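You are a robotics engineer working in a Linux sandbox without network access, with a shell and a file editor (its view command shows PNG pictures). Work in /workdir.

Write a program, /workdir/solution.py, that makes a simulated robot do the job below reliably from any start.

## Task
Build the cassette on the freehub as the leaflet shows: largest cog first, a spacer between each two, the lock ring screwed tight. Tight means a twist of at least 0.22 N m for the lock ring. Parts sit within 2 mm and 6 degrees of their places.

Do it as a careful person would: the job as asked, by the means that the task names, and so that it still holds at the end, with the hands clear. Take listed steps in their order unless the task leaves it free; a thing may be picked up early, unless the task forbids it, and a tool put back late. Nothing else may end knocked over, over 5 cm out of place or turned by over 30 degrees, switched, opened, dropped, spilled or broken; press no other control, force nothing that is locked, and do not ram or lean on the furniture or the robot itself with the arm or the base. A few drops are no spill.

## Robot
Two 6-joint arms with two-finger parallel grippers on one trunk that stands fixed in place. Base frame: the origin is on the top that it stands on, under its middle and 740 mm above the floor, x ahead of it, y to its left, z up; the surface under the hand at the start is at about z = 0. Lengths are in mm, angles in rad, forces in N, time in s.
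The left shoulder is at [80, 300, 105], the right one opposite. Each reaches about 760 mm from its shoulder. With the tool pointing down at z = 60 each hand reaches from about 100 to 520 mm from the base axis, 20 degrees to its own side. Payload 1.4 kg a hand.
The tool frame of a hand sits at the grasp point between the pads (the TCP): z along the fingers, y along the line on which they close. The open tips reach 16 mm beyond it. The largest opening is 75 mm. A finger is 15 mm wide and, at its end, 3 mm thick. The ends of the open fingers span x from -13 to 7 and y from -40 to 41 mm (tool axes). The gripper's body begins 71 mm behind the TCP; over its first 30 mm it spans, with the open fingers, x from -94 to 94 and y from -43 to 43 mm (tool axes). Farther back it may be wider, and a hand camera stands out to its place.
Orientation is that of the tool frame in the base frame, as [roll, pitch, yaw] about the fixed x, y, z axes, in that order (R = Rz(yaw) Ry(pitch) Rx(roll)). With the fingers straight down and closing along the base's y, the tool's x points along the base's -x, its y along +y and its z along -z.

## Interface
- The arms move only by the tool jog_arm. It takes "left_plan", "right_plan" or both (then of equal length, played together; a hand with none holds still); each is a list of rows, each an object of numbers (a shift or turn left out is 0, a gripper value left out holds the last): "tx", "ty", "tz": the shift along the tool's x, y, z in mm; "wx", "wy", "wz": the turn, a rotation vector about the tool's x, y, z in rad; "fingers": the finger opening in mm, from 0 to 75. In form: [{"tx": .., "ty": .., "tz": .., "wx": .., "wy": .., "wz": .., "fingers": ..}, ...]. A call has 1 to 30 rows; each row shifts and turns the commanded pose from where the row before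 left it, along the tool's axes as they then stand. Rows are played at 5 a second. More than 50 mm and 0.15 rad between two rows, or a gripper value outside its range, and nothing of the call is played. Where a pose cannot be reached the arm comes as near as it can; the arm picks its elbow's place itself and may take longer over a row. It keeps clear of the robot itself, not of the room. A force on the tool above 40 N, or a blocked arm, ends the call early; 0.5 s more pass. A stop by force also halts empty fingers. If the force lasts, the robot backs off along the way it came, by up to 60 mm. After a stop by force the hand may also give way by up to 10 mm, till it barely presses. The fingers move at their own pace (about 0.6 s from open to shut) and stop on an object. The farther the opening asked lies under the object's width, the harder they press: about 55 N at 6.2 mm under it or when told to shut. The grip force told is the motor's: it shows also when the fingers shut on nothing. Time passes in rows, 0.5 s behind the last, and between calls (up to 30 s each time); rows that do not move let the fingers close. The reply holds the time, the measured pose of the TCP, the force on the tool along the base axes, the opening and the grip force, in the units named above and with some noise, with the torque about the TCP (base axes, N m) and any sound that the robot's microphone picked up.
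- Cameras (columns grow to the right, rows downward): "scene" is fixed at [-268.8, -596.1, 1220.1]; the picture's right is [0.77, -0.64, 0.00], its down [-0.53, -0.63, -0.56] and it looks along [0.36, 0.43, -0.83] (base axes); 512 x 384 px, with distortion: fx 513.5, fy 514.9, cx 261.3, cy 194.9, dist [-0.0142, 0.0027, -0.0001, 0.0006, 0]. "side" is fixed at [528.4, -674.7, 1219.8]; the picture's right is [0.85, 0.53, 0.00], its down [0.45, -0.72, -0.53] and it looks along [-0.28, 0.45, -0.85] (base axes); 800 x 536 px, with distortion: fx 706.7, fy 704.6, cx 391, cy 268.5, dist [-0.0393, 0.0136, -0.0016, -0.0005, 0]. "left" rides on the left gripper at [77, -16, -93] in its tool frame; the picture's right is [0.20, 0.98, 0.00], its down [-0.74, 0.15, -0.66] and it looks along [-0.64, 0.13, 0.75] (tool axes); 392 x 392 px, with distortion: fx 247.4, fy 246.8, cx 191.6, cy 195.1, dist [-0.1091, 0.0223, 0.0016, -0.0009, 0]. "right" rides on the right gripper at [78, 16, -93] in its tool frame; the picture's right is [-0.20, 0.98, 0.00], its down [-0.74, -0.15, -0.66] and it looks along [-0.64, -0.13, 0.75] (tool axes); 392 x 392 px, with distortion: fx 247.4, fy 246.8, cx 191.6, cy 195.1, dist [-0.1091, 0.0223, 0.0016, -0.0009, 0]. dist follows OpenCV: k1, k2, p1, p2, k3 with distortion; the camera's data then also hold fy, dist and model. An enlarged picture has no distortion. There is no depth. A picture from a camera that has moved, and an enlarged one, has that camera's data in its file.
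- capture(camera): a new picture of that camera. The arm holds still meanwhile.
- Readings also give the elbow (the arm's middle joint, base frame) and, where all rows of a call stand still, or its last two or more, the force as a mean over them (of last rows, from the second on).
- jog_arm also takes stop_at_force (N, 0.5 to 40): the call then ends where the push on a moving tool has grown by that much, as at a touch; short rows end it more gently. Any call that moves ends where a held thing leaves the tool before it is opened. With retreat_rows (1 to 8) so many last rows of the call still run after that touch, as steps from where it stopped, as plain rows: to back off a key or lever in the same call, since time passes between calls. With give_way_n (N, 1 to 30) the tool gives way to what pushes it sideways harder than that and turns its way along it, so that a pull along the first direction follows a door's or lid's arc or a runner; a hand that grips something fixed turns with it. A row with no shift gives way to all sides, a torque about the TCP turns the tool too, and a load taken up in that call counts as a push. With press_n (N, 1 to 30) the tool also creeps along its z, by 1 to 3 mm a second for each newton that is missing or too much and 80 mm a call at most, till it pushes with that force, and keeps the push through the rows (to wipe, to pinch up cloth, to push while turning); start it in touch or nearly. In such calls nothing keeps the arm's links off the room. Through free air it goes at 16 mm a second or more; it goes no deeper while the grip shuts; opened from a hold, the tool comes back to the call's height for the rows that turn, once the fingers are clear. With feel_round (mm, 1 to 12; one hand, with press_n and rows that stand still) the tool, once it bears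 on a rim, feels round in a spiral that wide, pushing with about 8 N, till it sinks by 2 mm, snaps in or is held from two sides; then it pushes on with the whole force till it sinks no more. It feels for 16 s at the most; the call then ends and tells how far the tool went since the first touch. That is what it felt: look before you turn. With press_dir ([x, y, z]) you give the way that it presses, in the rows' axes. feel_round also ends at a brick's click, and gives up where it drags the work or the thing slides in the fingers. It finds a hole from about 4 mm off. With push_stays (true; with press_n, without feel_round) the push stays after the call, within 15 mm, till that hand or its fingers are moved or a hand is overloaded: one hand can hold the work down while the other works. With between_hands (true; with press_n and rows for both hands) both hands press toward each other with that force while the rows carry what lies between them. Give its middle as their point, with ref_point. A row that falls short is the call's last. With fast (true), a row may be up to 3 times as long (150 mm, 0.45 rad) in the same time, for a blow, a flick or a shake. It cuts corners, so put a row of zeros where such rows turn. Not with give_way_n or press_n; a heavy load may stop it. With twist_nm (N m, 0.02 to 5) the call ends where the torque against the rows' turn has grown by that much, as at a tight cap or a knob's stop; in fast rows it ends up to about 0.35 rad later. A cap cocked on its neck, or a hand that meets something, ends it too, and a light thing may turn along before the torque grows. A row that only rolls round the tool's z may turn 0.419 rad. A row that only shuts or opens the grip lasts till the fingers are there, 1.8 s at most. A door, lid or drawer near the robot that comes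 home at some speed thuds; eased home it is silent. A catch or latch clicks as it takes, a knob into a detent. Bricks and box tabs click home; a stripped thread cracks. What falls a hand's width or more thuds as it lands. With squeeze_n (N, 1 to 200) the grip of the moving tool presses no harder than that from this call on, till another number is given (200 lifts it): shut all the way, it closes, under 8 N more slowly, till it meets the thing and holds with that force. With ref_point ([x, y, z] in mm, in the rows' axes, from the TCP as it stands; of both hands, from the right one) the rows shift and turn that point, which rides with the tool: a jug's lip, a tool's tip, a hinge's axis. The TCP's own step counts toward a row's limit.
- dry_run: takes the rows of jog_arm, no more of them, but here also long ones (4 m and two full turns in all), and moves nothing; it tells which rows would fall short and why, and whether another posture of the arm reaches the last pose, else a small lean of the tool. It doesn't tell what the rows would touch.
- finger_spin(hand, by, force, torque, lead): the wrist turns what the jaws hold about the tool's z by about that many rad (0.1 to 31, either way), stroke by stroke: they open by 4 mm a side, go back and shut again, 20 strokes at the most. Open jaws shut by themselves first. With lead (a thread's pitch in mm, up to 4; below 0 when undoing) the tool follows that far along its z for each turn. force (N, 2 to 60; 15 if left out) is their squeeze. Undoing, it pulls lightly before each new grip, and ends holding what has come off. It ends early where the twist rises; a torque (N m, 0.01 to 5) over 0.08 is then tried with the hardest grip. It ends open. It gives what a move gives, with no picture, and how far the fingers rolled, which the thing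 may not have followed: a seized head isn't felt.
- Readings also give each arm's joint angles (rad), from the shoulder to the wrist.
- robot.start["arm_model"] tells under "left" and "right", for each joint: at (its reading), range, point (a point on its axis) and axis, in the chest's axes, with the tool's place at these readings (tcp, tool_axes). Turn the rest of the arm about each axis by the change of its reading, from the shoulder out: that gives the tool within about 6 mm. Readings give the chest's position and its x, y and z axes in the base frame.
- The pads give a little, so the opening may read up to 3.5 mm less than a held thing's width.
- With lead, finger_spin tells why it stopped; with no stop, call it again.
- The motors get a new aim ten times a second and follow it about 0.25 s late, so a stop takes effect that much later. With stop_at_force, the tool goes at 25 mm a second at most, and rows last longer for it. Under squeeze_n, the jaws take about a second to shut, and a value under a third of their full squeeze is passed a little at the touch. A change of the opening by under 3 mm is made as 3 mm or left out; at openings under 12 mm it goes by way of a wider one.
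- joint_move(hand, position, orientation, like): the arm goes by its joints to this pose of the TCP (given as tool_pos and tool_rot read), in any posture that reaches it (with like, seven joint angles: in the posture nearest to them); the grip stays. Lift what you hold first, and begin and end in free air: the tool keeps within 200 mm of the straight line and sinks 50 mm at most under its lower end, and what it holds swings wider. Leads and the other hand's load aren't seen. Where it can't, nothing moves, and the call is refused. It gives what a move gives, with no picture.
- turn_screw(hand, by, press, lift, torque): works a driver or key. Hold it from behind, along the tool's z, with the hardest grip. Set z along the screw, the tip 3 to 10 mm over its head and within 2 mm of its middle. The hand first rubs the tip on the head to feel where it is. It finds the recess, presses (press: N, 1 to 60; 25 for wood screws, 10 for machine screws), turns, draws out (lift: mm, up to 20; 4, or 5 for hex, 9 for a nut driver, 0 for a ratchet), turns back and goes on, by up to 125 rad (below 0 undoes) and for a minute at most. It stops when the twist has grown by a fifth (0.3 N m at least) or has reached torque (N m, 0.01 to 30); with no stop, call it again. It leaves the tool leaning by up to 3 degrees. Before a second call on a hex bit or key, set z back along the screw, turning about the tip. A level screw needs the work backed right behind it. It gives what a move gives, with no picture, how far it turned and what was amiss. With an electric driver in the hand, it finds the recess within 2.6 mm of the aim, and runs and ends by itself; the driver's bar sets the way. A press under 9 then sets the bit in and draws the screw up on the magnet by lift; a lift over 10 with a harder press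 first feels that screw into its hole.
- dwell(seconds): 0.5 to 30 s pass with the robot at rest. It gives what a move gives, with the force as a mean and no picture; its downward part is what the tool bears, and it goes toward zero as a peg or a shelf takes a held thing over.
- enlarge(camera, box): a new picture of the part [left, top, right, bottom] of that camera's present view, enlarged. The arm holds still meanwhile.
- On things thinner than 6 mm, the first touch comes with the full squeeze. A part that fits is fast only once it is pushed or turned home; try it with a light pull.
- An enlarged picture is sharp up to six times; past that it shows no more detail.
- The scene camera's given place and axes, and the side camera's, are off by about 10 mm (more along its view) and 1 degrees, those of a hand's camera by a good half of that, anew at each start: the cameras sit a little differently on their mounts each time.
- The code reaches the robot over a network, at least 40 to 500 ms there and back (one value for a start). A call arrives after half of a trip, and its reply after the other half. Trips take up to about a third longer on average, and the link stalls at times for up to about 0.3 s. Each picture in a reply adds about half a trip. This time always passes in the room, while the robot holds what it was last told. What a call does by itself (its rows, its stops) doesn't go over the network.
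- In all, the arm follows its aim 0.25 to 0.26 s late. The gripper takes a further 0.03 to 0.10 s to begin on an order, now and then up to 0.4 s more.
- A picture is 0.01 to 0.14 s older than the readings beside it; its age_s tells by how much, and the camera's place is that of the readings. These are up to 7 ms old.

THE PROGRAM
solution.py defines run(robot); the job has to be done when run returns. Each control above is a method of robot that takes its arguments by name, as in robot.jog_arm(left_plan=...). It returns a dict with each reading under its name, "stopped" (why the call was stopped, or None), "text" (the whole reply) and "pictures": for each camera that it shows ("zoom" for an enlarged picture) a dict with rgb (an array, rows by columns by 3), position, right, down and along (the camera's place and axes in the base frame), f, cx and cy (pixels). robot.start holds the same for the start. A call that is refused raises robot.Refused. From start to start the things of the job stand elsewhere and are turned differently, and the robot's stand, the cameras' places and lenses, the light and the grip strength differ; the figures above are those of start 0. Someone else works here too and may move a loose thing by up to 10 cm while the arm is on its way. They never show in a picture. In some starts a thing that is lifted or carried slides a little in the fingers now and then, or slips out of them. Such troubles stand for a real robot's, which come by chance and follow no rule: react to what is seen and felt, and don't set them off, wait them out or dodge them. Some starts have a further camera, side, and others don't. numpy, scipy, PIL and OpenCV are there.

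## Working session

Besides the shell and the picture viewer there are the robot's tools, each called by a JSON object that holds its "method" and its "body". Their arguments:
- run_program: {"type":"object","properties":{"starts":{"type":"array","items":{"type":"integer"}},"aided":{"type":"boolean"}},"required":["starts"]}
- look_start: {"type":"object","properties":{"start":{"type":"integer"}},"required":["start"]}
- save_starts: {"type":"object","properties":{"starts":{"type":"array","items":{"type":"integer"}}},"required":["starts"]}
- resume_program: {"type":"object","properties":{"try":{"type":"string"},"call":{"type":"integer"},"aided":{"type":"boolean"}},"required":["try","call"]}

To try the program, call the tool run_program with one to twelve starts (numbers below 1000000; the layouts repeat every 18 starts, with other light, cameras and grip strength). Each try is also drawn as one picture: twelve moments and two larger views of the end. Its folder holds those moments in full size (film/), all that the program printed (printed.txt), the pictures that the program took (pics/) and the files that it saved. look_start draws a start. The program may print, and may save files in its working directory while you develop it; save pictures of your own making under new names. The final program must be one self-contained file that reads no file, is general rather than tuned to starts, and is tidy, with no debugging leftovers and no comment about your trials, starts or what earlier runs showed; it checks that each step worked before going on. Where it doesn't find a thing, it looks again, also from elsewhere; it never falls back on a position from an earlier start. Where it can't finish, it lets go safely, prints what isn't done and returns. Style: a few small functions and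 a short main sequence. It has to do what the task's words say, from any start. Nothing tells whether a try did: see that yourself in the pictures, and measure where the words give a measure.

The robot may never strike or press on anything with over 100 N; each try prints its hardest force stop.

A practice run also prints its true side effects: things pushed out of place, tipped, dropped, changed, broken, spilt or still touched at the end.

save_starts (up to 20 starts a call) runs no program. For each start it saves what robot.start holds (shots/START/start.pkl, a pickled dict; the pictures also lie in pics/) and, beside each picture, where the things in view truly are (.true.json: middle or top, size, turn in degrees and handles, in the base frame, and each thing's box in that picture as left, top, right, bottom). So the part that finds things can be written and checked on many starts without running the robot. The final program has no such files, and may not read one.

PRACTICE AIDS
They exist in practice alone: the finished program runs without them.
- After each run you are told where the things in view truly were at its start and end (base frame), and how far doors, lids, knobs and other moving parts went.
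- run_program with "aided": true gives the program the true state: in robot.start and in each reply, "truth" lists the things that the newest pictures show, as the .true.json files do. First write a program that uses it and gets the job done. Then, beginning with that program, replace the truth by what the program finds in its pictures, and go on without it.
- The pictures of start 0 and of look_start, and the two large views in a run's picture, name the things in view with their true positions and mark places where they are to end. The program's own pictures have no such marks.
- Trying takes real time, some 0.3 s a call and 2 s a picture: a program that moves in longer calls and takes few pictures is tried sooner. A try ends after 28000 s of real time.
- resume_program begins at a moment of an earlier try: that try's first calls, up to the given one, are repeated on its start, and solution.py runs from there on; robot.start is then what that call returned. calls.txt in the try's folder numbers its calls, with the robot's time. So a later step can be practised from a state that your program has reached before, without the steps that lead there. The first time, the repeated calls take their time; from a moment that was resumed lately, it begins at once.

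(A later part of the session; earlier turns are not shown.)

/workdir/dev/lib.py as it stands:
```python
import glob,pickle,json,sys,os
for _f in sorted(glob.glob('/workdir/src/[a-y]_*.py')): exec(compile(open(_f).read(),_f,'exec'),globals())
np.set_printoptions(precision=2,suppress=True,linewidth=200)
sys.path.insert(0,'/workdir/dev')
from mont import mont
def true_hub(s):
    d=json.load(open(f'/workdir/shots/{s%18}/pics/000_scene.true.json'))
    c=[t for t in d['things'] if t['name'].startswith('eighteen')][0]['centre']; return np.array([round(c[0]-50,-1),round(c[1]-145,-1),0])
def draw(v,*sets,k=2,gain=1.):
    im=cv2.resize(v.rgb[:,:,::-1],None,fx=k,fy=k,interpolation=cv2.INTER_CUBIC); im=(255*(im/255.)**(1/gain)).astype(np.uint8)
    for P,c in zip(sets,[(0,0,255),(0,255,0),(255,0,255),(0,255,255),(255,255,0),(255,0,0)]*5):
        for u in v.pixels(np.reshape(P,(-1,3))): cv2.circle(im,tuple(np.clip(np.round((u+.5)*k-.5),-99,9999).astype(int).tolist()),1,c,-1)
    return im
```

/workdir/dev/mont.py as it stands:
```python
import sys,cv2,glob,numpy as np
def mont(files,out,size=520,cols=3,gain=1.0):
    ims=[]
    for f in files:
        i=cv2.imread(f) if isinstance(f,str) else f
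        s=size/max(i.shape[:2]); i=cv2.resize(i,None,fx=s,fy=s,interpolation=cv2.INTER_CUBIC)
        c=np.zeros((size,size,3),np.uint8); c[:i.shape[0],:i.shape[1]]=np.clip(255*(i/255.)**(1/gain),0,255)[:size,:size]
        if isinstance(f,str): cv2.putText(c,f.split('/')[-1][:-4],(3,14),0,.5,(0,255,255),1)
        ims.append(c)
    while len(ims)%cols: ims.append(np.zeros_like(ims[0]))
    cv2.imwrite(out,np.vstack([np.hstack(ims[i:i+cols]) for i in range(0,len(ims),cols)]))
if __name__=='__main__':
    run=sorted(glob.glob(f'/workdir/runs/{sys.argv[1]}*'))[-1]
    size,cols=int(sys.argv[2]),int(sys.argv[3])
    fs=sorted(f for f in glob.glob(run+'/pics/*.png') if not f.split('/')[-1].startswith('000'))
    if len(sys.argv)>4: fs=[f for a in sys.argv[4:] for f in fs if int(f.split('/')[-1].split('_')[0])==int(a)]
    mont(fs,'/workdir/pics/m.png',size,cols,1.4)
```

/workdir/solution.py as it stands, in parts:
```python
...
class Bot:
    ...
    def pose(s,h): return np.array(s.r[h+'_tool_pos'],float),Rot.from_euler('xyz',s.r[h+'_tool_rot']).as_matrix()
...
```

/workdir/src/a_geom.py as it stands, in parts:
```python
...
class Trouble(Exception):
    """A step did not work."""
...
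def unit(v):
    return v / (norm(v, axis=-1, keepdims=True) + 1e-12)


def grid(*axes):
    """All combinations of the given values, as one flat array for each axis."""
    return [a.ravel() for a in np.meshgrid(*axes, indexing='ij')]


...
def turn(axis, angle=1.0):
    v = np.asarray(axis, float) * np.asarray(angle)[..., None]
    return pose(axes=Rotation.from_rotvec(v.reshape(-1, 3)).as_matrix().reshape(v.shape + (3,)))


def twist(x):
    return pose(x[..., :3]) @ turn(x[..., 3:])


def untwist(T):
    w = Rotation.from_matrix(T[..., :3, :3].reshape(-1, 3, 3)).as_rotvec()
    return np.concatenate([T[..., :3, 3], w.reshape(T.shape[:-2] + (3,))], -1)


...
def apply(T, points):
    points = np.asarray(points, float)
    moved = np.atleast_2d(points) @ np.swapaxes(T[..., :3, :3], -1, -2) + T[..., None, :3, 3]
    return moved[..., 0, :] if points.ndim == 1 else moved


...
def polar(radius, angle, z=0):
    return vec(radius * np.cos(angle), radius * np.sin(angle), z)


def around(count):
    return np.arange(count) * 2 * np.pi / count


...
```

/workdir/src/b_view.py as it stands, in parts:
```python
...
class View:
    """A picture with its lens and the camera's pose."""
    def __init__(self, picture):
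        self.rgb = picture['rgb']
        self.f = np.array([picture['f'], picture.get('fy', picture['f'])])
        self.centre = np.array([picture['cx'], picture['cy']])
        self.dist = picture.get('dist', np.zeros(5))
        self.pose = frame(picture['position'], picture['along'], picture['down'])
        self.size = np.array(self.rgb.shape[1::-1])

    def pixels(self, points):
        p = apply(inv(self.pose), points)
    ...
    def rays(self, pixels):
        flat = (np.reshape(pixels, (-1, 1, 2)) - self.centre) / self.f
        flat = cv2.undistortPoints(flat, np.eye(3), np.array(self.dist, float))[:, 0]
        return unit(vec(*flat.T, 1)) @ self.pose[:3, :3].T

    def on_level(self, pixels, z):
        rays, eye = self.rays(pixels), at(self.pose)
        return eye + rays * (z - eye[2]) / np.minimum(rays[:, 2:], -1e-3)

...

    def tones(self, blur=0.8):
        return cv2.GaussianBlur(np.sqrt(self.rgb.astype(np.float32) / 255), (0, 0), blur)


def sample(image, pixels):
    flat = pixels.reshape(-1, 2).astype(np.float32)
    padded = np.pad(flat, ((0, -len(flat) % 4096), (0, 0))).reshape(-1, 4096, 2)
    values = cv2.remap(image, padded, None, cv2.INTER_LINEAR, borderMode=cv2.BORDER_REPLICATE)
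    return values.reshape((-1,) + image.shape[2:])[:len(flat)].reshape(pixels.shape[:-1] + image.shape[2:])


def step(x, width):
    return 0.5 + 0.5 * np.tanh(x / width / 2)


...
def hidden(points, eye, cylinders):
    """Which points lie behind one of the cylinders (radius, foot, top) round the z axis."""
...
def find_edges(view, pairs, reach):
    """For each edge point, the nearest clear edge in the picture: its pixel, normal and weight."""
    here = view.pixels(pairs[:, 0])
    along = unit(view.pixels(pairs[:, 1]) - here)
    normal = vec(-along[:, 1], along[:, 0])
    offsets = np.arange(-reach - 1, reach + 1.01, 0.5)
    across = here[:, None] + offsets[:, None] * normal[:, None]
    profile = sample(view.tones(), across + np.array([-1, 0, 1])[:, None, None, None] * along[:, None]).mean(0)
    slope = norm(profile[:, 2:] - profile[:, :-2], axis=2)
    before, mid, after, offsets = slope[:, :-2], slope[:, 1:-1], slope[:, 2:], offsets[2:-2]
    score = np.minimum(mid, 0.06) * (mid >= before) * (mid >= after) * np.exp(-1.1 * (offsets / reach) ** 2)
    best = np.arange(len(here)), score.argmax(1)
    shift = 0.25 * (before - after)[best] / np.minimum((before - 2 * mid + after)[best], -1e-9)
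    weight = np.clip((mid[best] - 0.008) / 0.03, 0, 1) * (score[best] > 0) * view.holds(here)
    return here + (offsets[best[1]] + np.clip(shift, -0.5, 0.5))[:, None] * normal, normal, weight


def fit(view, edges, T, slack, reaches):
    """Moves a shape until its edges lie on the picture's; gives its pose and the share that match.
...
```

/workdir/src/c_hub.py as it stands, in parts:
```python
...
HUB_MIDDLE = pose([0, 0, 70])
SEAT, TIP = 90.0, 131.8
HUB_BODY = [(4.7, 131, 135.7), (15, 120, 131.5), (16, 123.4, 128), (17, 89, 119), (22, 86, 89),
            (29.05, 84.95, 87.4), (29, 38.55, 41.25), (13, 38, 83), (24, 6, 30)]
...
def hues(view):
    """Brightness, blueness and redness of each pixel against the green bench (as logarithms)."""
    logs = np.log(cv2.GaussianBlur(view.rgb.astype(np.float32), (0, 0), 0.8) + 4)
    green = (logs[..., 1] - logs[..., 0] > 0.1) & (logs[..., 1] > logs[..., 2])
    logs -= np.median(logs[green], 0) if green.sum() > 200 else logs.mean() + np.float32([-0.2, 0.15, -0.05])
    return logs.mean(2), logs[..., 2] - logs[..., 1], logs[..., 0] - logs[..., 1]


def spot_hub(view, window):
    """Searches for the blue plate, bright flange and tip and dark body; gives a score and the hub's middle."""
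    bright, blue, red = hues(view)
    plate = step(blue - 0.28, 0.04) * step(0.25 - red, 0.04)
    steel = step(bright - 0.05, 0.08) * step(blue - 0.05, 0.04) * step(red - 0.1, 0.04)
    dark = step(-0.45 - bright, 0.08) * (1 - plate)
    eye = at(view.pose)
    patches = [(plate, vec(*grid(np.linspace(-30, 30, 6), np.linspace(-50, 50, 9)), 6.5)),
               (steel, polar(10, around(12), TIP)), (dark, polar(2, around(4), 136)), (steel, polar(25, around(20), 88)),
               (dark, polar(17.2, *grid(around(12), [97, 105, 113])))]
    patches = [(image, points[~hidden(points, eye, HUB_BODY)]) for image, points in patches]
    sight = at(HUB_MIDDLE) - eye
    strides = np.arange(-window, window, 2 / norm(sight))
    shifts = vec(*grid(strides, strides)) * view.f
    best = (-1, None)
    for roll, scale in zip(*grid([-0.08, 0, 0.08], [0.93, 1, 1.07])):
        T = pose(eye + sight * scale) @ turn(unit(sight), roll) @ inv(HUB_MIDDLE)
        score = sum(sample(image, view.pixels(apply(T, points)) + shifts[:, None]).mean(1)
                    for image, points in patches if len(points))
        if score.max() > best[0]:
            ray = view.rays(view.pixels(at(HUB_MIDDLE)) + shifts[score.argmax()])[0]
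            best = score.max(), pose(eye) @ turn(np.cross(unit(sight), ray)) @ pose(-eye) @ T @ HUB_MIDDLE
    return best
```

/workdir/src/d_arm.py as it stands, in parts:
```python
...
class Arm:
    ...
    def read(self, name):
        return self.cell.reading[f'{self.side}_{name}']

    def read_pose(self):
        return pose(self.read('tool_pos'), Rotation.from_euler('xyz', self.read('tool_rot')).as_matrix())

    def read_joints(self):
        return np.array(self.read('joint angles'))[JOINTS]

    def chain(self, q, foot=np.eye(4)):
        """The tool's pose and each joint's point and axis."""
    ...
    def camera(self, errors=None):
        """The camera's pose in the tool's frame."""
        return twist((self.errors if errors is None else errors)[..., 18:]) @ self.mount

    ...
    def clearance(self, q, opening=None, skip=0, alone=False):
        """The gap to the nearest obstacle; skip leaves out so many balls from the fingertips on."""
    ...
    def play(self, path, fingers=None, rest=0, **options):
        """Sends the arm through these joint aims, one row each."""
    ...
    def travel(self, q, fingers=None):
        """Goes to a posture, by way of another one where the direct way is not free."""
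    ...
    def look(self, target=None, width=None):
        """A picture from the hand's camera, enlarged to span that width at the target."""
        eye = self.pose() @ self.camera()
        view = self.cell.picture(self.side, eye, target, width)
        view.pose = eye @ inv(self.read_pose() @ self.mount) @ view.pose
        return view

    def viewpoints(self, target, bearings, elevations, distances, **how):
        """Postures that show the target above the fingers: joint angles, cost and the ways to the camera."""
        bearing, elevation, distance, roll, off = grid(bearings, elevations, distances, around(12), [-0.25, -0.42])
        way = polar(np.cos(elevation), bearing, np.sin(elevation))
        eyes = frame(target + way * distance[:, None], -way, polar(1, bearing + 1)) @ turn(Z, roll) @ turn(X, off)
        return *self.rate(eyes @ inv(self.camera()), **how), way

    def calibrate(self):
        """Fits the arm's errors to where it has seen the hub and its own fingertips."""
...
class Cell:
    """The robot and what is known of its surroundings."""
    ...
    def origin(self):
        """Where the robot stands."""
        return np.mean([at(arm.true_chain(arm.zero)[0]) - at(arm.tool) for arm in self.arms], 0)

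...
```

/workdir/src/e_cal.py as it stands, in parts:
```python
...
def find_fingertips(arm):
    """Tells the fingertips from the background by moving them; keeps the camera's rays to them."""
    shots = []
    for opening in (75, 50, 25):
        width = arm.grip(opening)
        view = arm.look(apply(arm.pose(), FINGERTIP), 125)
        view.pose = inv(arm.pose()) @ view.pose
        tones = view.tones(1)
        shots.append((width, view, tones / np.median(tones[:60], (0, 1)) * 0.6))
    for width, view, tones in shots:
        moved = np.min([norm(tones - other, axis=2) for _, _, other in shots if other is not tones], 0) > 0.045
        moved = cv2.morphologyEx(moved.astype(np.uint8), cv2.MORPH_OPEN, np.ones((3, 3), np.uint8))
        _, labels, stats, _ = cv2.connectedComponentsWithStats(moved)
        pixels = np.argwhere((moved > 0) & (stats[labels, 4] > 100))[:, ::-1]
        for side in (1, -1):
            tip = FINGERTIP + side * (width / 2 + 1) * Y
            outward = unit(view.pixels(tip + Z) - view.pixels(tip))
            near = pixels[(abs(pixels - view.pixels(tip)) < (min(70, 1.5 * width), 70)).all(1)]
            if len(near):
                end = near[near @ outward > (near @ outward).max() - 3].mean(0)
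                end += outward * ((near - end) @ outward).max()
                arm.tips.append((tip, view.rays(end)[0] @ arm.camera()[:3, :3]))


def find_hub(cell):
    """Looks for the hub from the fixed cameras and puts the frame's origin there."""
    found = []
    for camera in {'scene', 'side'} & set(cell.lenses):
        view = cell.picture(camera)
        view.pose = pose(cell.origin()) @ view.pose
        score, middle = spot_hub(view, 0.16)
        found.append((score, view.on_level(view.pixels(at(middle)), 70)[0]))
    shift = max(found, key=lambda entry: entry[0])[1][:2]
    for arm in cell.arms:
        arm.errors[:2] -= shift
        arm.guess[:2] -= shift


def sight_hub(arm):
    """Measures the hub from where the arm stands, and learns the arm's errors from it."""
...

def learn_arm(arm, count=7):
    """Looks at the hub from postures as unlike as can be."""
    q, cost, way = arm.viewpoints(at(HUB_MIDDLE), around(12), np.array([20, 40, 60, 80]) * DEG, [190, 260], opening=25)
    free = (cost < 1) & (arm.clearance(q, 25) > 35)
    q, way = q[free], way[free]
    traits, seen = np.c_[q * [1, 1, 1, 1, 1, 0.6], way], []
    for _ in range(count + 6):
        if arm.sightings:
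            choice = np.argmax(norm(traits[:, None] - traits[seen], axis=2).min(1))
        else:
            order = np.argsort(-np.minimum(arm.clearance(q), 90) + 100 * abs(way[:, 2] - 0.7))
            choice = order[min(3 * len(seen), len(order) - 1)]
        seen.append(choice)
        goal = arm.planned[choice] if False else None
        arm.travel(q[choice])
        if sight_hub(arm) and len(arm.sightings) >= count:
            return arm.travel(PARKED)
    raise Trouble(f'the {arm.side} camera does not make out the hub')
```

```bash
cd /workdir/src
python3 - <<'E'
s=open('e_cal.py').read()
i=s.index('def learn_arm')
s=s[:i]+'''def learn_arm(arm, count=7):
    """Looks at the hub from postures as unlike as can be."""
    seen = []
    for _ in range(count + 6):
        q, cost, way = arm.viewpoints(at(HUB_MIDDLE), around(12), np.array([20, 40, 60, 80]) * DEG, [190, 260])
        traits = np.c_[q * [1, 1, 1, 1, 1, 0.6], way]
        novelty = norm(traits[:, None] - seen, axis=2).min(1) if seen else -abs(way[:, 2] - 0.7)
        room = np.minimum(arm.clearance(q) - (20 if len(arm.sightings) > 1 else 60), 0)
        choice = np.argmax(novelty + room / 20 - cost)
        seen.append(traits[choice])
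        arm.travel(q[choice])
        if sight_hub(arm) and len(arm.sightings) >= count:
            return arm.travel(PARKED)
    raise Trouble(f'the {arm.side} camera does not make out the hub')


def get_ready(cell):
    for arm in cell.arms:
        arm.play(np.linspace(arm.aim, PARKED, 9)[1:])
        find_fingertips(arm)
    find_hub(cell)
    for arm in cell.arms:
        learn_arm(arm)


'''
open('e_cal.py','w').write(s)
E
cat > f_cog.py <<'E'
# ---------------------------------------------------------------- cogs

TEETH = (28, 24, 21, 18, 16, 14)


def cog_radius(teeth):
    return 6.35 / np.sin(np.pi / teeth) + 1.9


E
cat > z_dev.py <<'E'
import pickle, time, traceback
np.set_printoptions(precision=2, suppress=True, linewidth=200)
LOG = []
CELL = []
def note(tag, view=None, **kw):
    c = CELL[0]
    LOG.append(dict(tag=tag, n=c.robot.n, view=None if view is None else dict(view.__dict__), truth=c.robot.truth, **kw))
    print(f'[{c.robot.n}]', tag, {k: (untwist(v) * [1, 1, 1, 57.3, 57.3, 57.3] if np.shape(v) == (4, 4) else np.round(v, 2) if isinstance(v, (float, np.ndarray)) else v) for k, v in kw.items() if k[0] != '_'})
class Counter:
    def __init__(s, robot, n=0): s.r = robot; s.start = robot.start; s.n = n; s.Refused = robot.Refused; s.truth = robot.start.get('truth')
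    def __getattr__(s, name):
        def f(**kw):
            s.n += 1; r = getattr(s.r, name)(**kw)
            if r.get('truth'): s.truth = r['truth']
            if r.get('stopped'): print(f'[{s.n}] STOP', name, r['stopped'])
            return r
        return f
def checkpoint(name, **extra):
    c = CELL[0]
    st = dict(cell={k: v for k, v in c.__dict__.items() if k not in ('robot', 'left', 'right', 'arms', 'lenses', 'reading')}, lenses={k: v.__dict__ for k, v in c.lenses.items()},
              arms=[{k: v for k, v in a.__dict__.items() if k != 'cell'} for a in c.arms], n=c.robot.n, extra=extra, reading={k: v for k, v in c.reading.items() if k != 'pictures'})
    pickle.dump(st, open(f'cp_{name}.pkl', 'wb')); print('checkpoint', name, c.robot.n)
def restore(robot, path):
    st = pickle.load(open(path, 'rb')); c = Cell.__new__(Cell); c.__dict__.update(st['cell']); c.reading = st['reading']
    c.robot = Counter(robot, st['n']) if robot else None
    c.lenses = {k: mkview(d) for k, d in st['lenses'].items()}
    c.arms = []
    for d in st['arms']:
        a = Arm.__new__(Arm); a.__dict__.update(d); a.cell = c; c.arms.append(a)
    c.left, c.right = c.arms; CELL[:] = [c]; c.extra = st['extra']; return c
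def mkview(d):
    v = View.__new__(View); v.__dict__.update(d); return v
def fresh(robot):
    c = Cell(Counter(robot)); CELL[:] = [c]; return c
def run(robot):
    try: experiment(robot)
    except Exception: traceback.print_exc(); print(traceback.format_exc()[-900:])
    finally: pickle.dump(LOG, open('log.pkl', 'wb'))
E
cat > ../dev/x1.py <<'E'
def experiment(robot):
    c=fresh(robot); get_ready(c)
    for a in c.arms: print(a.side,a.errors[:3],a.errors[3:18]/DEG,a.errors[18:21],a.errors[21:]/DEG,a.misfit)
    print('origin',c.origin()); checkpoint('ready')
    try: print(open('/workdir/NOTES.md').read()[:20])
    except Exception as e: print(e)
E
cat > ../dev/mk.sh <<'E'
#!/bin/bash
cd /workdir; cat src/[a-z]_*.py dev/$1.py > solution.py; python3 -m py_compile solution.py; rm -rf __pycache__
E
chmod +x ../dev/mk.sh; ../dev/mk.sh x1
cd ../dev; cat >> lib.py <<'E'
exec(open('/workdir/src/z_dev.py').read().split('def run(')[0],globals())
def load(run):
    L=pickle.load(open(sorted(glob.glob(f'/workdir/runs/{run}*'))[-1]+'/log.pkl','rb'))
    for l in L:
        if l['view']: l['view']=mkview(l['view'])
    return L
class Fake:
    Refused=Exception
    def __init__(s,start): s.start=pickle.load(open(f'/workdir/shots/{start}/start.pkl','rb'))
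def fake_cell(s):
    c=Cell(Fake(s)); h=true_hub(s)
    for a in c.arms:
        a.errors[:2]-=h[:2]; a.guess[:2]-=h[:2]; park(a)
    return c
def park(a,q=PARKED):
    j=np.zeros(7); j[JOINTS]=q; r=a.cell.reading; r[a.side+'_joint angles']=j; T=a.chain(q)[0]
    r[a.side+'_tool_pos']=at(T); r[a.side+'_tool_rot']=Rotation.from_matrix(T[:3,:3]).as_euler('xyz')
E
cat > u2.py <<'E'
from lib import *
import time
for s in (0,14):
    c=fake_cell(s); print(c.origin())
    for a in c.arms:
        a.grip=None; c.reading[a.side+'_gripper_width']=25
        t=time.time(); q,cost,way=a.viewpoints(at(HUB_MIDDLE), around(12), np.array([20, 40, 60, 80]) * DEG, [190, 260]); print(time.time()-t,(cost<1).sum(),(cost<100).sum(),a.clearance(PARKED),np.sort(a.clearance(q[cost<1]))[-5:], at(a.pose()))
E
python3 u2.py
```

```text
[-240.   50.    0.]
0.6447336673736572 66 221 53.93943643696496 [72.05 72.25 72.47 73.47 73.54] [123.93 349.92 254.3 ]
0.5699682235717773 74 294 53.89666818058663 [70.97 71.34 71.43 71.5  73.39] [ 123.94 -249.79  254.19]
[-290. -150.    0.]
0.46426868438720703 75 343 72.52499803240644 [67.88 68.96 69.11 69.38 70.62] [ 74.07 149.81 254.25]
0.4697732925415039 58 172 72.55941857597352 [66.31 67.08 68.03 68.82 69.53] [  74.03 -450.    254.27]
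```

{"method": "run_program", "body": {"starts": [15,0,14], "aided": true}}

```text
start 15: the program ran to its end; ended at 71 s after 42 calls; force stops 0; side effects: none; picture: runs/010_start15/film.png
truly, at the start (base frame, mm): twenty-eight tooth cog middle [340.0, 293.0, 65.0], turned 90.0 degrees; cog spacer middle [273.0, -210.0, 14.0], turned -94.0 degrees; twenty-four tooth cog middle [340.0, 193.0, 57.0], turned 90.0 degrees; cog spacer middle [270.0, -275.0, 17.0], turned -90.0 degrees; twenty-one tooth cog middle [340.0, 393.0, 50.0], turned 90.0 degrees; cog spacer middle [270.0, -350.0, 17.0], turned -90.0 degrees; eighteen tooth cog middle [339.0, 145.0, 44.0], turned 0.0 degrees; cog spacer middle [360.0, -201.0, 17.0], turned -87.0 degrees; sixteen tooth cog middle [339.0, 245.0, 40.0], turned 0.0 degrees; cog spacer middle [357.0, -275.0, 17.0], turned -89.0 degrees; fourteen tooth cog middle [338.0, 345.0, 36.0], turned 0.0 degrees; lock ring middle [366.0, -341.0, 18.0], turned -92.0 degrees; leaflet middle [557.0, 37.0, 133.0], turned -85.0 degrees; enamel mug middle [630.0, -580.0, 40.0], turned -76.0 degrees; small enamel tin middle [630.0, 580.0, 36.0], turned -110.0 degrees
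truly, at the end (base frame, mm): twenty-eight tooth cog middle [340.0, 293.0, 65.0], turned 90.0 degrees; cog spacer middle [273.0, -210.0, 14.0], turned -94.0 degrees; twenty-four tooth cog middle [340.0, 193.0, 57.0], turned 90.0 degrees; cog spacer middle [270.0, -275.0, 17.0], turned -90.0 degrees; twenty-one tooth cog middle [340.0, 393.0, 50.0], turned 90.0 degrees; cog spacer middle [270.0, -350.0, 17.0], turned -90.0 degrees; eighteen tooth cog middle [339.0, 145.0, 44.0], turned 0.0 degrees; cog spacer middle [360.0, -201.0, 17.0], turned -87.0 degrees; sixteen tooth cog middle [339.0, 245.0, 40.0], turned 0.0 degrees; cog spacer middle [357.0, -275.0, 17.0], turned -89.0 degrees; fourteen tooth cog middle [338.0, 345.0, 36.0], turned 0.0 degrees; lock ring middle [366.0, -341.0, 18.0], turned -92.0 degrees; leaflet middle [557.0, 37.0, 133.0], turned -85.0 degrees; enamel mug middle [630.0, -580.0, 40.0], turned -76.0 degrees
Traceback (most recent call last):
  File "solution.py", line 639, in run
    try: experiment(robot)
         ~~~~~~~~~~^^^^^^^
  File "solution.py", line 643, in experiment
    c=fresh(robot); get_ready(c)
                    ~~~~~~~~~^^^
  File "solution.py", line 592, in get_ready
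    learn_arm(arm)
    ~~~~~~~~~^^^^^
  File "solution.py", line 583, in learn_arm
    raise Trouble(f'the {arm.side} camera does not make out the hub')
<run_path>.Trouble: the left camera does not make out the hub
Traceback (most recent call last):
  File "solution.py", line 639, in run
    try: experiment(robot)
         ~~~~~~~~~~^^^^^^^
  File "solution.py", line 643, in experiment
    c=fresh(robot); get_ready(c)
                    ~~~~~~~~~^^^
  File "solution.py", line 592, in get_ready
    learn_arm(arm)
    ~~~~~~~~~^^^^^
  File "solution.py", line 583, in learn_arm
    raise Trouble(f'the {arm.side} camera does not make out the hub')
<run_path>.Trouble: the left camera does not make out the hub

start 0: the program ran to its end; ended at 157 s after 62 calls; force stops 0; side effects: none; picture: runs/010_start0/film.png
truly, at the start (base frame, mm): twenty-eight tooth cog middle [290.0, 241.0, 64.0], turned 90.0 degrees; cog spacer middle [226.0, -251.0, 17.0], turned -93.0 degrees; twenty-four tooth cog middle [290.0, 143.0, 57.0], turned 90.0 degrees; cog spacer middle [214.0, -327.0, 17.0], turned -90.0 degrees; twenty-one tooth cog middle [290.0, 343.0, 50.0], turned 90.0 degrees; cog spacer middle [220.0, -400.0, 17.0], turned -90.0 degrees; eighteen tooth cog middle [289.0, 95.0, 44.0], turned 0.0 degrees; cog spacer middle [308.0, -262.0, 14.0], turned -87.0 degrees; sixteen tooth cog middle [289.0, 195.0, 40.0], turned 0.0 degrees; cog spacer middle [309.0, -338.0, 14.0], turned -90.0 degrees; fourteen tooth cog middle [288.0, 295.0, 36.0], turned 0.0 degrees; lock ring middle [310.0, -400.0, 20.0], turned -90.0 degrees; leaflet middle [508.0, -45.0, 133.0], turned -92.0 degrees; small enamel tin middle [580.0, 530.0, 36.0], turned -110.0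 degrees; enamel mug middle [580.0, -630.0, 40.0], turned -76.0 degrees
truly, at the end (base frame, mm): twenty-eight tooth cog middle [290.0, 241.0, 64.0], turned 90.0 degrees; cog spacer middle [226.0, -251.0, 17.0], turned -93.0 degrees; twenty-four tooth cog middle [290.0, 143.0, 57.0], turned 90.0 degrees; cog spacer middle [214.0, -327.0, 17.0], turned -90.0 degrees; twenty-one tooth cog middle [290.0, 343.0, 50.0], turned 90.0 degrees; cog spacer middle [220.0, -400.0, 17.0], turned -90.0 degrees; eighteen tooth cog middle [289.0, 95.0, 44.0], turned 0.0 degrees; cog spacer middle [308.0, -262.0, 14.0], turned -87.0 degrees; sixteen tooth cog middle [289.0, 195.0, 40.0], turned 0.0 degrees; cog spacer middle [309.0, -338.0, 14.0], turned -90.0 degrees; fourteen tooth cog middle [288.0, 295.0, 36.0], turned 0.0 degrees; lock ring middle [310.0, -400.0, 20.0], turned -90.0 degrees; leaflet middle [508.0, -45.0, 133.0], turned -92.0 degrees; small enamel tin middle [580.0, 530.0, 36.0], turned -110.0 degrees; enamel mug middle [580.0, -630.0, 40.0], turned -76.0 degrees
[19] hub {'T': array([  1.75, -12.29,  64.29,   0.36,   1.82,   0.74]), 'share': np.float64(0.51)}
[25] hub {'T': array([-11.  ,  -4.28,  66.36,  -0.91,   0.63,   0.3 ]), 'share': np.float64(0.77)}
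[29] hub {'T': array([ 0.12,  1.7 , 69.4 , -0.06,  0.19, -0.19]), 'share': np.float64(0.83)}
[32] hub {'T': array([ 1.44, -1.23, 74.02, -0.68, -0.24,  0.55]), 'share': np.float64(0.71)}
[34] hub {'T': array([ 1.58,  1.3 , 70.11,  0.14,  0.04,  0.33]), 'share': np.float64(0.68)}
[36] hub {'T': array([ 1.2 ,  0.35, 70.22, -0.21, -0.15, -0.22]), 'share': np.float64(0.77)}
[38] hub {'T': array([ 0.7 , -0.53, 70.3 , -0.32, -0.27,  0.2 ]), 'share': np.float64(0.82)}
[41] hub {'T': array([ 1.  , -0.19, 68.96, -0.16, -0.05,  0.06]), 'share': np.float64(0.77)}
[45] hub {'T': array([ 3.25, 17.11, 68.83, -0.64,  1.18, -2.93]), 'share': np.float64(0.63)}
[48] hub {'T': array([-7.06, -0.34, 75.15,  2.86, -0.59, -0.25]), 'share': np.float64(0.87)}
[51] hub {'T': array([-1.64, -2.06, 70.12,  0.4 , -0.89,  0.04]), 'share': np.float64(0.84)}
[53] hub {'T': array([ 1.5 ,  0.37, 74.53,  1.19, -0.68, -0.36]), 'share': np.float64(0.85)}
[56] hub {'T': array([ 0.14, -0.68, 70.48,  0.05,  0.09,  0.39]), 'share': np.float64(0.77)}
[58] hub {'T': array([ 0.  , -0.46, 70.38,  0.06, -0.22,  0.02]), 'share': np.float64(0.85)}
[61] hub {'T': array([ 0.12, -0.17, 70.63,  0.11,  0.1 , -0.01]), 'share': np.float64(0.81)}
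left [-238.81   52.22    3.73] [ 0.95 -0.68  0.04 -0.   -0.09  0.47 -0.18 -0.07  0.05  0.   -0.28  0.68  1.17  0.1  -0.  ] [  6.01   1.14 -10.33] [ 0.11 -0.19  0.47] [1.56 1.65 0.38 1.57 0.99 0.81 1.38]
right [-235.26   49.44   -0.85] [-0.73 -0.66 -0.7  -0.   -0.1  -0.16  1.76 -1.82 -3.49  0.   -0.42  0.35  0.07 -0.2   0.  ] [ 0.49 -0.83 -2.24] [-0.09 -0.14  0.12] [4.9  1.2  1.26 0.59 1.42 0.69 0.53]
origin [-242.19   49.99    6.14]
checkpoint ready 62
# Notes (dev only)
-

start 14: the program ran to its end; ended at 69 s after 43 calls; force stops 0; side effects: none; picture: runs/010_start14/film.png
truly, at the start (base frame, mm): twenty-eight tooth cog middle [340.0, 443.0, 65.0], turned 90.0 degrees; cog spacer middle [270.0, -50.0, 17.0], turned -90.0 degrees; twenty-four tooth cog middle [340.0, 343.0, 57.0], turned 90.0 degrees; cog spacer middle [269.0, -136.0, 14.0], turned -82.0 degrees; twenty-one tooth cog middle [340.0, 543.0, 50.0], turned 90.0 degrees; cog spacer middle [270.0, -200.0, 17.0], turned -90.0 degrees; eighteen tooth cog middle [339.0, 295.0, 44.0], turned 0.0 degrees; cog spacer middle [360.0, -50.0, 17.0], turned -90.0 degrees; sixteen tooth cog middle [339.0, 395.0, 40.0], turned 0.0 degrees; cog spacer middle [360.0, -125.0, 17.0], turned -90.0 degrees; fourteen tooth cog middle [338.0, 495.0, 36.0], turned 0.0 degrees; lock ring middle [360.0, -200.0, 20.0], turned -90.0 degrees; enamel mug middle [630.0, -430.0, 40.0], turned -76.0 degrees; leaflet middle [552.0, 28.0, 133.0], turned -90.0 degrees
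truly, at the end (base frame, mm): twenty-eight tooth cog middle [340.0, 443.0, 65.0], turned 90.0 degrees; cog spacer middle [270.0, -50.0, 17.0], turned -90.0 degrees; twenty-four tooth cog middle [340.0, 343.0, 57.0], turned 90.0 degrees; cog spacer middle [269.0, -136.0, 14.0], turned -82.0 degrees; twenty-one tooth cog middle [340.0, 543.0, 50.0], turned 90.0 degrees; cog spacer middle [270.0, -200.0, 17.0], turned -90.0 degrees; eighteen tooth cog middle [339.0, 295.0, 44.0], turned 0.0 degrees; cog spacer middle [360.0, -50.0, 17.0], turned -90.0 degrees; sixteen tooth cog middle [339.0, 395.0, 40.0], turned 0.0 degrees; cog spacer middle [360.0, -125.0, 17.0], turned -90.0 degrees; fourteen tooth cog middle [338.0, 495.0, 36.0], turned 0.0 degrees; lock ring middle [360.0, -200.0, 20.0], turned -90.0 degrees; enamel mug middle [630.0, -430.0, 40.0], turned -76.0 degrees; leaflet middle [552.0, 28.0, 133.0], turned -90.0 degrees
Traceback (most recent call last):
  File "solution.py", line 639, in run
    try: experiment(robot)
         ~~~~~~~~~~^^^^^^^
  File "solution.py", line 643, in experiment
    c=fresh(robot); get_ready(c)
                    ~~~~~~~~~^^^
  File "solution.py", line 592, in get_ready
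    learn_arm(arm)
    ~~~~~~~~~^^^^^
  File "solution.py", line 583, in learn_arm
    raise Trouble(f'the {arm.side} camera does not make out the hub')
<run_path>.Trouble: the left camera does not make out the hub
Traceback (most recent call last):
  File "solution.py", line 639, in run
    try: experiment(robot)
         ~~~~~~~~~~^^^^^^^
  File "solution.py", line 643, in experiment
    c=fresh(robot); get_ready(c)
                    ~~~~~~~~~^^^
  File "solution.py", line 592, in get_ready
    learn_arm(arm)
    ~~~~~~~~~^^^^^
  File "solution.py", line 583, in learn_arm
    raise Trouble(f'the {arm.side} camera does not make out the hub')
<run_path>.Trouble: the left camera does not make out the hub
```

```bash
cd /workdir; ls runs/010_start15/pics | grep png | tr '\n' ' '; python3 dev/mont.py 010_start15 390 4 3 5 7 10 15 16 18 20
```

```text
000_left.png 000_right.png 000_scene.png 000_side.png 003_zoom.png 005_zoom.png 008_zoom.png 011_zoom.png 013_zoom.png 016_zoom.png 017_side.png 018_scene.png 021_zoom.png 024_zoom.png 026_zoom.png 030_zoom.png 033_zoom.png 036_zoom.png 039_zoom.png 041_zoom.png 044_zoom.png 046_zoom.png 049_zoom.png 051_zoom.png 054_zoom.png 
```

View /workdir/pics/m.png

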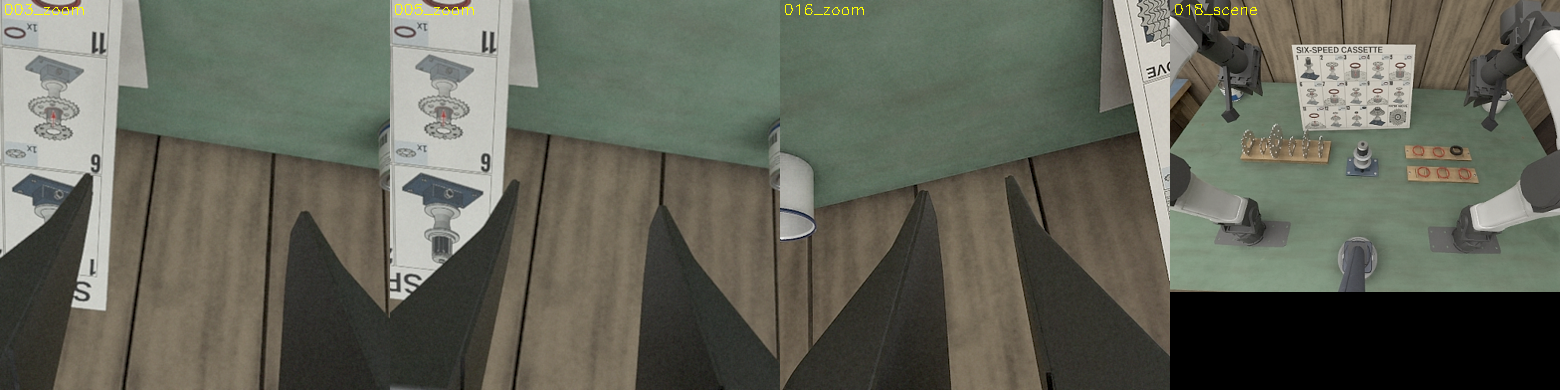

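```bash
cd /workdir; python3 dev/mont.py 010_start15 300 5 17 21 24 26 30 ; cd dev; python3 - <<'E'
from lib import *
for s,fs in((15,['017_side','018_scene']),):
  for f in fs:
    p=json.load(open(f'../runs/010_start{s}/pics/{f}.json')); p['rgb']=cv2.imread(f'../runs/010_start{s}/pics/{f}.png')[:,:,::-1].copy()
    v=View(p); print(at(v.pose)); v.pose=pose([-280,0,0])@v.pose
    sc,T=spot_hub(v,.16); print(sc,v.on_level(v.pixels(at(T)),70))
for s in range(18):
    st=pickle.load(open(f'../shots/{s}/start.pkl','rb')); print(s,[(k,p['position'].round(),p['f']) for k,p in st['pictures'].items() if k[0]=='s'])
E
```

```text
[ -85.6 -619.8  723.8]
2.4089553 [[-60.87 110.59  70.  ]]
[-77.7   4.  624.1]
3.327117 [[21.43 44.95 70.  ]]
0 [('scene', array([-269., -596., 1220.]), 513.5), ('side', array([ 528., -675., 1220.]), 706.7)]
1 [('scene', array([ 247., 1066., 1508.]), 513.5), ('side', array([ 44., 552., 927.]), 549.1)]
2 [('scene', array([-105., -278.,  923.]), 513.5), ('side', array([ 510.,  790., 1203.]), 706.7)]
3 [('scene', array([-369.,  722., 1053.]), 513.5), ('side', array([  87., -177., 1026.]), 468.8)]
4 [('scene', array([ 347.,  911., 1060.]), 513.5), ('side', array([-501.,  964., 1332.]), 706.7)]
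5 [('scene', array([-291.,  539.,  719.]), 475.7), ('side', array([ -76., -662.,  718.]), 575.6)]
6 [('scene', array([ 300., 1178., 1407.]), 513.5), ('side', array([-139., -299.,  920.]), 639.2)]
7 [('scene', array([-403., -676., 1017.]), 513.5), ('side', array([ 252., -547.,  896.]), 510.8)]
8 [('scene', array([ 88., 633., 772.]), 405.2), ('side', array([-114., -622.,  772.]), 570.2)]
9 [('scene', array([-171.,  702.,  643.]), 461.1), ('side', array([ -71.,  -44., 1030.]), 681.2)]
10 [('scene', array([344., 615., 892.]), 377.4), ('side', array([ -31.,  -46., 1043.]), 637.9)]
11 [('scene', array([ -71., -768., 1123.]), 513.5), ('side', array([ 234.,  852., 1123.]), 706.7)]
12 [('scene', array([-110.,  697.,  732.]), 453.9), ('side', array([-218., -491.,  732.]), 636.8)]
13 [('scene', array([ -1., 623., 864.]), 402.2), ('side', array([-260., -370.,  827.]), 700.3)]
14 [('scene', array([-290.,  895., 1057.]), 513.5), ('side', array([-130., -436.,  823.]), 666.4)]
15 [('scene', array([-78.,   4., 624.]), 275.1), ('side', array([ -86., -620.,  724.]), 561.9)]
16 [('scene', array([-412.,  810.,  919.]), 513.5), ('side', array([ -33.,  -10., 1045.]), 706.7)]
17 [('scene', array([-568.,  735.,  839.]), 513.5), ('side', array([-1110.,  1144.,  1446.]), 706.7)]
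```

View /workdir/pics/m.png

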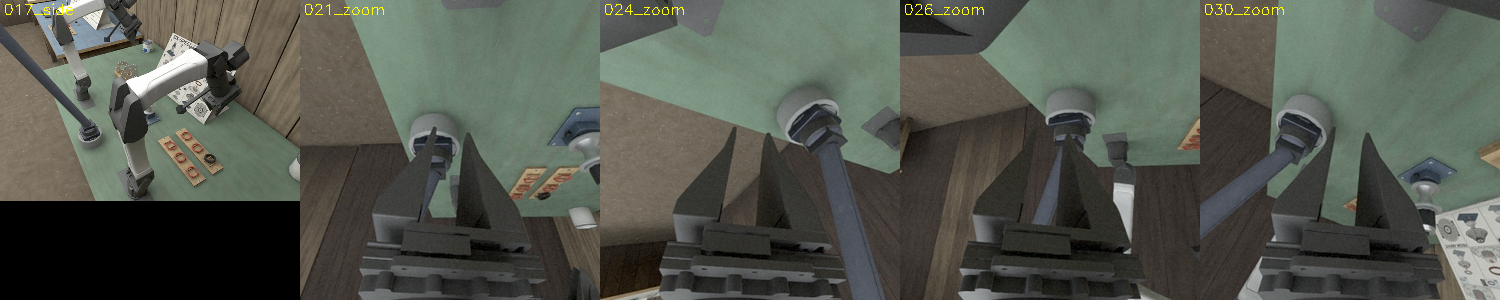

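```bash
cd /workdir/src
python3 - <<'E'
s=open('c_hub.py').read()
i=s.index('def spot_hub')
s=s[:i]+'''def spot_hub(view, span, stride):
    """Searches the bench for the blue plate, bright steel and dark body; gives a score and the hub's middle."""
    bright, blue, red = hues(view)
    plate = step(blue - 0.28, 0.04) * step(0.25 - red, 0.04)
    steel = step(bright - 0.05, 0.08) * step(blue - 0.05, 0.04) * step(red - 0.1, 0.04)
    dark = step(-0.45 - bright, 0.08) * (1 - plate)
    eye = at(view.pose)
    patches = [(plate, vec(*grid(np.linspace(-30, 30, 5), np.linspace(-50, 50, 7)), 6.5)),
               (steel, polar(10, around(8), TIP)), (dark, polar(2, around(3), 136)), (steel, polar(25, around(14), 88)),
               (dark, polar(17.2, *grid(around(10), [99, 111])))]
    patches = [(image, points[~hidden(points, eye, HUB_BODY)]) for image, points in patches]
    strides = np.arange(-span, span + 1, stride)
    places = vec(*grid(strides, strides), 0)
    best = (-1, None)
    for scale in (0.9, 0.95, 1, 1.05, 1.1):
        shifts = places + (scale - 1) * (places + at(HUB_MIDDLE) - eye)
        score = sum(sample(image, view.pixels(points + shifts[:, None])).mean(1) for image, points in patches if len(points))
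        best = max(best, (score.max(), pose(shifts[score.argmax()]) @ HUB_MIDDLE), key=lambda entry: entry[0])
    return best


'''
open('c_hub.py','w').write(s)
s=open('e_cal.py').read()
i=s.index('def find_hub'); j=s.index('def learn_arm')
s=s[:i]+'''def move_origin(cell, place):
    for arm in cell.arms:
        arm.errors[:2] -= place[:2]
        arm.guess[:2] -= place[:2]


def find_hub(cell):
    """Looks over the bench between the arms, and puts the frame's origin under the hub."""
    move_origin(cell, 280 * X)
    for elevation, arm in zip(np.array([50, 50, 35, 35, 65, 65]) * DEG, cell.arms * 3):
        q, cost, _ = arm.viewpoints(at(HUB_MIDDLE), around(18), [elevation], [340, 400])
        arm.travel(q[np.argmin(cost - np.minimum(arm.clearance(q), 70) / 20)])
        view = arm.look()
        score, middle = spot_hub(view, 220, 4)
        note('find', view, T=middle, score=score)
        arm.travel(PARKED)
        if score > 2.7:
            return move_origin(cell, view.on_level(view.pixels(at(middle)), 70)[0])
    raise Trouble('the hub is not to be seen')


def sight_hub(arm):
    """Measures the hub from where the arm stands, and learns the arm's errors from it."""
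    middle = HUB_MIDDLE if len(arm.sightings) > 1 else spot_hub(arm.look(at(HUB_MIDDLE), 330), 100, 3)[1]
    view = arm.look(at(middle), 190)
    tries = [fit(view, hub_edges, T, [30] * 3 + [0.2] * 3, reaches)
             for T in (middle, spot_hub(view, 20 + norm(at(middle)[:2]), 1.5)[1])
             for reaches in ((14, 10, 8, 5, 3, 2, 2), (6, 4, 3, 2, 2))]
    middle, share = max(tries, key=lambda entry: entry[1])
    note('hub', view, T=middle, share=share)
    if share < 0.55:
        return False
    arm.sightings.append((arm.read_joints(), arm.read_pose(), inv(arm.pose() @ arm.camera()) @ middle))
    arm.misfit = arm.calibrate()
    return True


'''+s[j:]
s=s.replace('''        arm.play(np.linspace(arm.aim, PARKED, 9)[1:])
        find_fingertips(arm)
''','''        find_fingertips(arm)
        arm.play(np.linspace(arm.aim, PARKED, 9)[1:])
''')
open('e_cal.py','w').write(s)
s=open('z_dev.py').read()
s=s.replace("    print(f'[{c.robot.n}]', tag,","    say(f'[{c.robot.n}]', tag,").replace("LOG = []","LOG = []\ndef say(*a): print(*a, file=open('dev.txt', 'a'))").replace("np.round(v, 2) if isinstance(v, (float, np.ndarray))","round(float(v), 2) if isinstance(v, (float, np.floating)) else np.round(v, 2).tolist() if isinstance(v, np.ndarray)").replace("(untwist(v) * [1, 1, 1, 57.3, 57.3, 57.3] if","((untwist(v) * [1, 1, 1, 57.3, 57.3, 57.3]).round(1).tolist() if").replace("traceback.print_exc(); print(traceback.format_exc()[-900:])","print(traceback.format_exc()[-500:])").replace("print('checkpoint'","say('checkpoint'")
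open('z_dev.py','w').write(s)
E
cd ../dev; cat > u1.py <<'E'
from lib import *
import time
R=pickle.load(open('fits.pkl','rb'))
out=[]
for r in R[::2]:
    v=View(r['l']['pic']); v.pose=pose(-r['l']['hub']*[1,1,0])@v.pose
    t=time.time(); sc,T=spot_hub(v,60,2); t1=time.time(); T,q=max([fit(v,hub_edges,T,[30]*3+[.2]*3,re) for re in((14,10,8,5,3,2,2),(6,4,3,2,2))],key=lambda e:e[1])
    E=untwist(inv(r['T']@HUB_MIDDLE)@inv(v.pose)@T); out.append([sc,q,r['q'],norm(E[:3]),norm(E[3:])/DEG,t1-t,time.time()-t1])
out=np.array(out); print(len(out),np.median(out,0)); print(out[(out[:,1]<.6)|(out[:,3]>.7)])
E
python3 u1.py
cat > x1.py <<'E'
def experiment(robot):
    c=fresh(robot); get_ready(c)
    for a in c.arms: say(a.side,a.errors[:3],a.errors[3:18]/DEG,a.errors[18:21],a.errors[21:]/DEG,a.misfit)
    say('origin',c.origin()); checkpoint('ready')
E
./mk.sh x1
```

```text
64 [3.51 0.82 0.79 0.09 0.05 0.11 0.07]
[[ 3.67  0.52  0.7   6.05  1.48  0.09  0.06]
 [ 3.89  0.78  0.62  4.17  0.3   0.11  0.06]
 [ 3.41  0.74  0.85  1.39  0.29  0.1   0.06]
 [ 3.17  0.48  0.62  5.77  4.31  0.1   0.07]
 [ 3.8   0.77  0.73  1.68  0.51  0.11  0.07]
 [ 3.67  0.78  0.59  3.35  0.74  0.12  0.08]
 [ 3.05  0.34  0.43 10.18  6.12  0.11  0.06]
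 [ 3.3   0.65  0.79  3.41  0.41  0.1   0.06]
 [ 3.85  0.69  0.64  1.29  2.08  0.11  0.07]
 [ 3.54  0.59  0.56  0.02  0.04  0.12  0.07]
 [ 2.86  0.75  0.57  5.14  3.41  0.1   0.06]
 [ 3.33  0.32  0.77 40.33  4.77  0.13  0.07]
 [ 3.02  0.29  0.91 27.8   9.61  0.11  0.05]
 [ 3.87  0.83  0.59  6.31  2.71  0.11  0.07]
 [ 3.71  0.62  0.85  5.86  1.62  0.11  0.07]
 [ 3.22  0.47  0.61  6.22  2.51  0.12  0.07]
 [ 2.68  0.21  0.64 45.24  6.36  0.13  0.06]
 [ 2.45  0.19  0.41 56.25  7.57  0.1   0.06]
 [ 3.61  0.75  0.75  0.92  0.35  0.11  0.06]
 [ 3.59  0.81  0.65  5.58  2.67  0.09  0.06]]
```

```bash
cd /workdir/src
python3 - <<'E'
s=open('c_hub.py').read()
i=s.index('def spot_hub')
s=s[:i]+'''def spot_hub(view, places, span):
    """Searches round the places for the blue plate, bright steel and dark body; gives a score and the hub's middle."""
    bright, blue, red = hues(view)
    plate = step(blue - 0.28, 0.04) * step(0.25 - red, 0.04)
    steel = step(bright - 0.05, 0.08) * step(blue - 0.05, 0.04) * step(red - 0.1, 0.04)
    dark = step(-0.45 - bright, 0.08) * (1 - plate)
    patches = [(plate, vec(*grid(np.linspace(-30, 30, 6), np.linspace(-50, 50, 9)), 6.5)),
               (steel, polar(10, around(12), TIP)), (dark, polar(2, around(4), 136)), (steel, polar(25, around(20), 88)),
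               (dark, polar(17.2, *grid(around(12), [97, 105, 113])))]
    eye, strides, best = at(view.pose), np.arange(-span, span + 1, 2), (-1, None)
    for place in np.atleast_2d(places):
        sight = place - eye
        shifts = vec(*grid(strides, strides)) * view.f / norm(sight)
        seen = [(image, points[~hidden(points, at(HUB_MIDDLE) - sight, HUB_BODY)]) for image, points in patches]
        for roll, scale in zip(*grid([-0.08, 0, 0.08], [0.93, 1, 1.07])):
            T = pose(eye + sight * scale) @ turn(unit(sight), roll) @ inv(HUB_MIDDLE)
            score = sum(sample(image, view.pixels(apply(T, points)) + shifts[:, None]).mean(1)
                        for image, points in seen if len(points))
            if score.max() > best[0]:
                ray = view.rays(view.pixels(place) + shifts[score.argmax()])[0]
                best = score.max(), pose(eye) @ turn(np.cross(unit(sight), ray)) @ pose(-eye) @ T @ HUB_MIDDLE
    return best


'''
open('c_hub.py','w').write(s)
s=open('e_cal.py').read()
s=s.replace("spot_hub(view, 220, 4)","spot_hub(view, vec(*grid([-100, 0, 100], [-200, -100, 0, 100, 200]), 70), 50)")
i=s.index('    middle = HUB_MIDDLE if len'); j=s.index("    note('hub'")
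s=s[:i]+'''    middle = HUB_MIDDLE
    if len(arm.sightings) < 2:
        middle = spot_hub(arm.look(at(middle), 330), at(middle), 90)[1]
    view = arm.look(at(middle), 190)
    middle, share = best_fit(view, hub_edges, [middle, spot_hub(view, at(middle), 24)[1]], [30] * 3 + [0.2] * 3,
                             [2.5] * 3 + [0.03] * 3, (10, 6, 4, 2, 2))
'''+s[j:]
open('e_cal.py','w').write(s)
s=open('b_view.py').read()
s+='''def best_fit(view, edges, guesses, slack, shake, reaches, restarts=14):
    """The best fit from the guesses, and from shaken copies of the best so far."""
    best = max((fit(view, edges, T, slack, reaches) for T in guesses), key=lambda entry: entry[1])
    for nudge in np.random.default_rng(0).normal(size=(restarts, 6)) * shake:
        best = max(best, fit(view, edges, best[0] @ twist(nudge), slack, reaches), key=lambda entry: entry[1])
    return best


'''
s=s.replace("""        self.size = np.array(self.rgb.shape[1::-1])
""","""        self.size = np.array(self.rgb.shape[1::-1])
        self.tones = cv2.GaussianBlur(np.sqrt(self.rgb.astype(np.float32) / 255), (0, 0), 0.8)
""")
i=s.index("\n    def tones"); j=s.index("\n\ndef sample"); s=s[:i]+s[j:]
s=s.replace("view.tones()","view.tones")
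open('b_view.py','w').write(s)
s=open('e_cal.py').read()
s=s.replace("""        tones = view.tones(1)
        shots.append((width, view, tones / np.median(tones[:60], (0, 1)) * 0.6))""","""        shots.append((width, view, view.tones / np.median(view.tones[:60], (0, 1)) * 0.6))""")
open('e_cal.py','w').write(s)
s=open('z_dev.py').read()
s=s.replace("dict(view.__dict__)","{k: v for k, v in view.__dict__.items() if k != 'tones'}").replace("v.__dict__.update(d); return v","v.__dict__.update(d); v.tones = cv2.GaussianBlur(np.sqrt(v.rgb.astype(np.float32) / 255), (0, 0), 0.8); return v").replace("lenses={k: v.__dict__ for","lenses={k: {a: b for a, b in v.__dict__.items() if a != 'tones'} for")
open('z_dev.py','w').write(s)
E
cd ../dev; cat > u1.py <<'E'
from lib import *
import time
R=pickle.load(open('fits.pkl','rb'))
out=[]
for r in R[::2]:
    v=View(r['l']['pic']); v.pose=pose(-r['l']['hub']*[1,1,0])@v.pose
    t=time.time(); sc,T=spot_hub(v,at(HUB_MIDDLE),60); t1=time.time(); T,q=best_fit(v,hub_edges,[T],[30]*3+[.2]*3,[2.5] * 3 + [0.03] * 3, (10, 6, 4, 2, 2))
    E=untwist(inv(r['T']@HUB_MIDDLE)@inv(v.pose)@T); out.append([sc,q,r['q'],norm(E[:3]),norm(E[3:])/DEG,t1-t,time.time()-t1])
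out=np.array(out); print(len(out),np.median(out,0)); print(out[(out[:,1]<.6)|(out[:,3]>.7)])
E
python3 u1.py; ./mk.sh x1
```

```text
64 [3.59 0.85 0.79 0.07 0.05 0.07 0.27]
[[3.6  0.79 0.61 5.61 1.87 0.07 0.26]
 [3.8  0.78 0.62 4.17 0.3  0.09 0.31]
 [3.35 0.8  0.62 5.19 2.44 0.08 0.28]
 [3.37 0.8  0.59 3.87 0.78 0.08 0.29]
 [3.65 0.86 0.43 6.3  5.13 0.1  0.28]
 [3.93 0.86 0.64 7.4  2.47 0.09 0.3 ]
 [3.69 0.82 0.56 6.24 1.81 0.07 0.26]
 [2.9  0.74 0.57 5.15 3.41 0.06 0.26]
 [3.9  0.8  0.7  1.7  0.27 0.06 0.24]
 [3.83 0.62 0.41 5.5  2.89 0.09 0.31]
 [3.85 0.72 0.6  5.22 1.91 0.08 0.28]
 [3.59 0.82 0.65 5.6  2.68 0.08 0.34]]
```

```bash
cd /workdir; sed -i 's/if share < 0.55:/if share < 0.66:/' src/e_cal.py; dev/mk.sh x1
```

```text
(no output)
```

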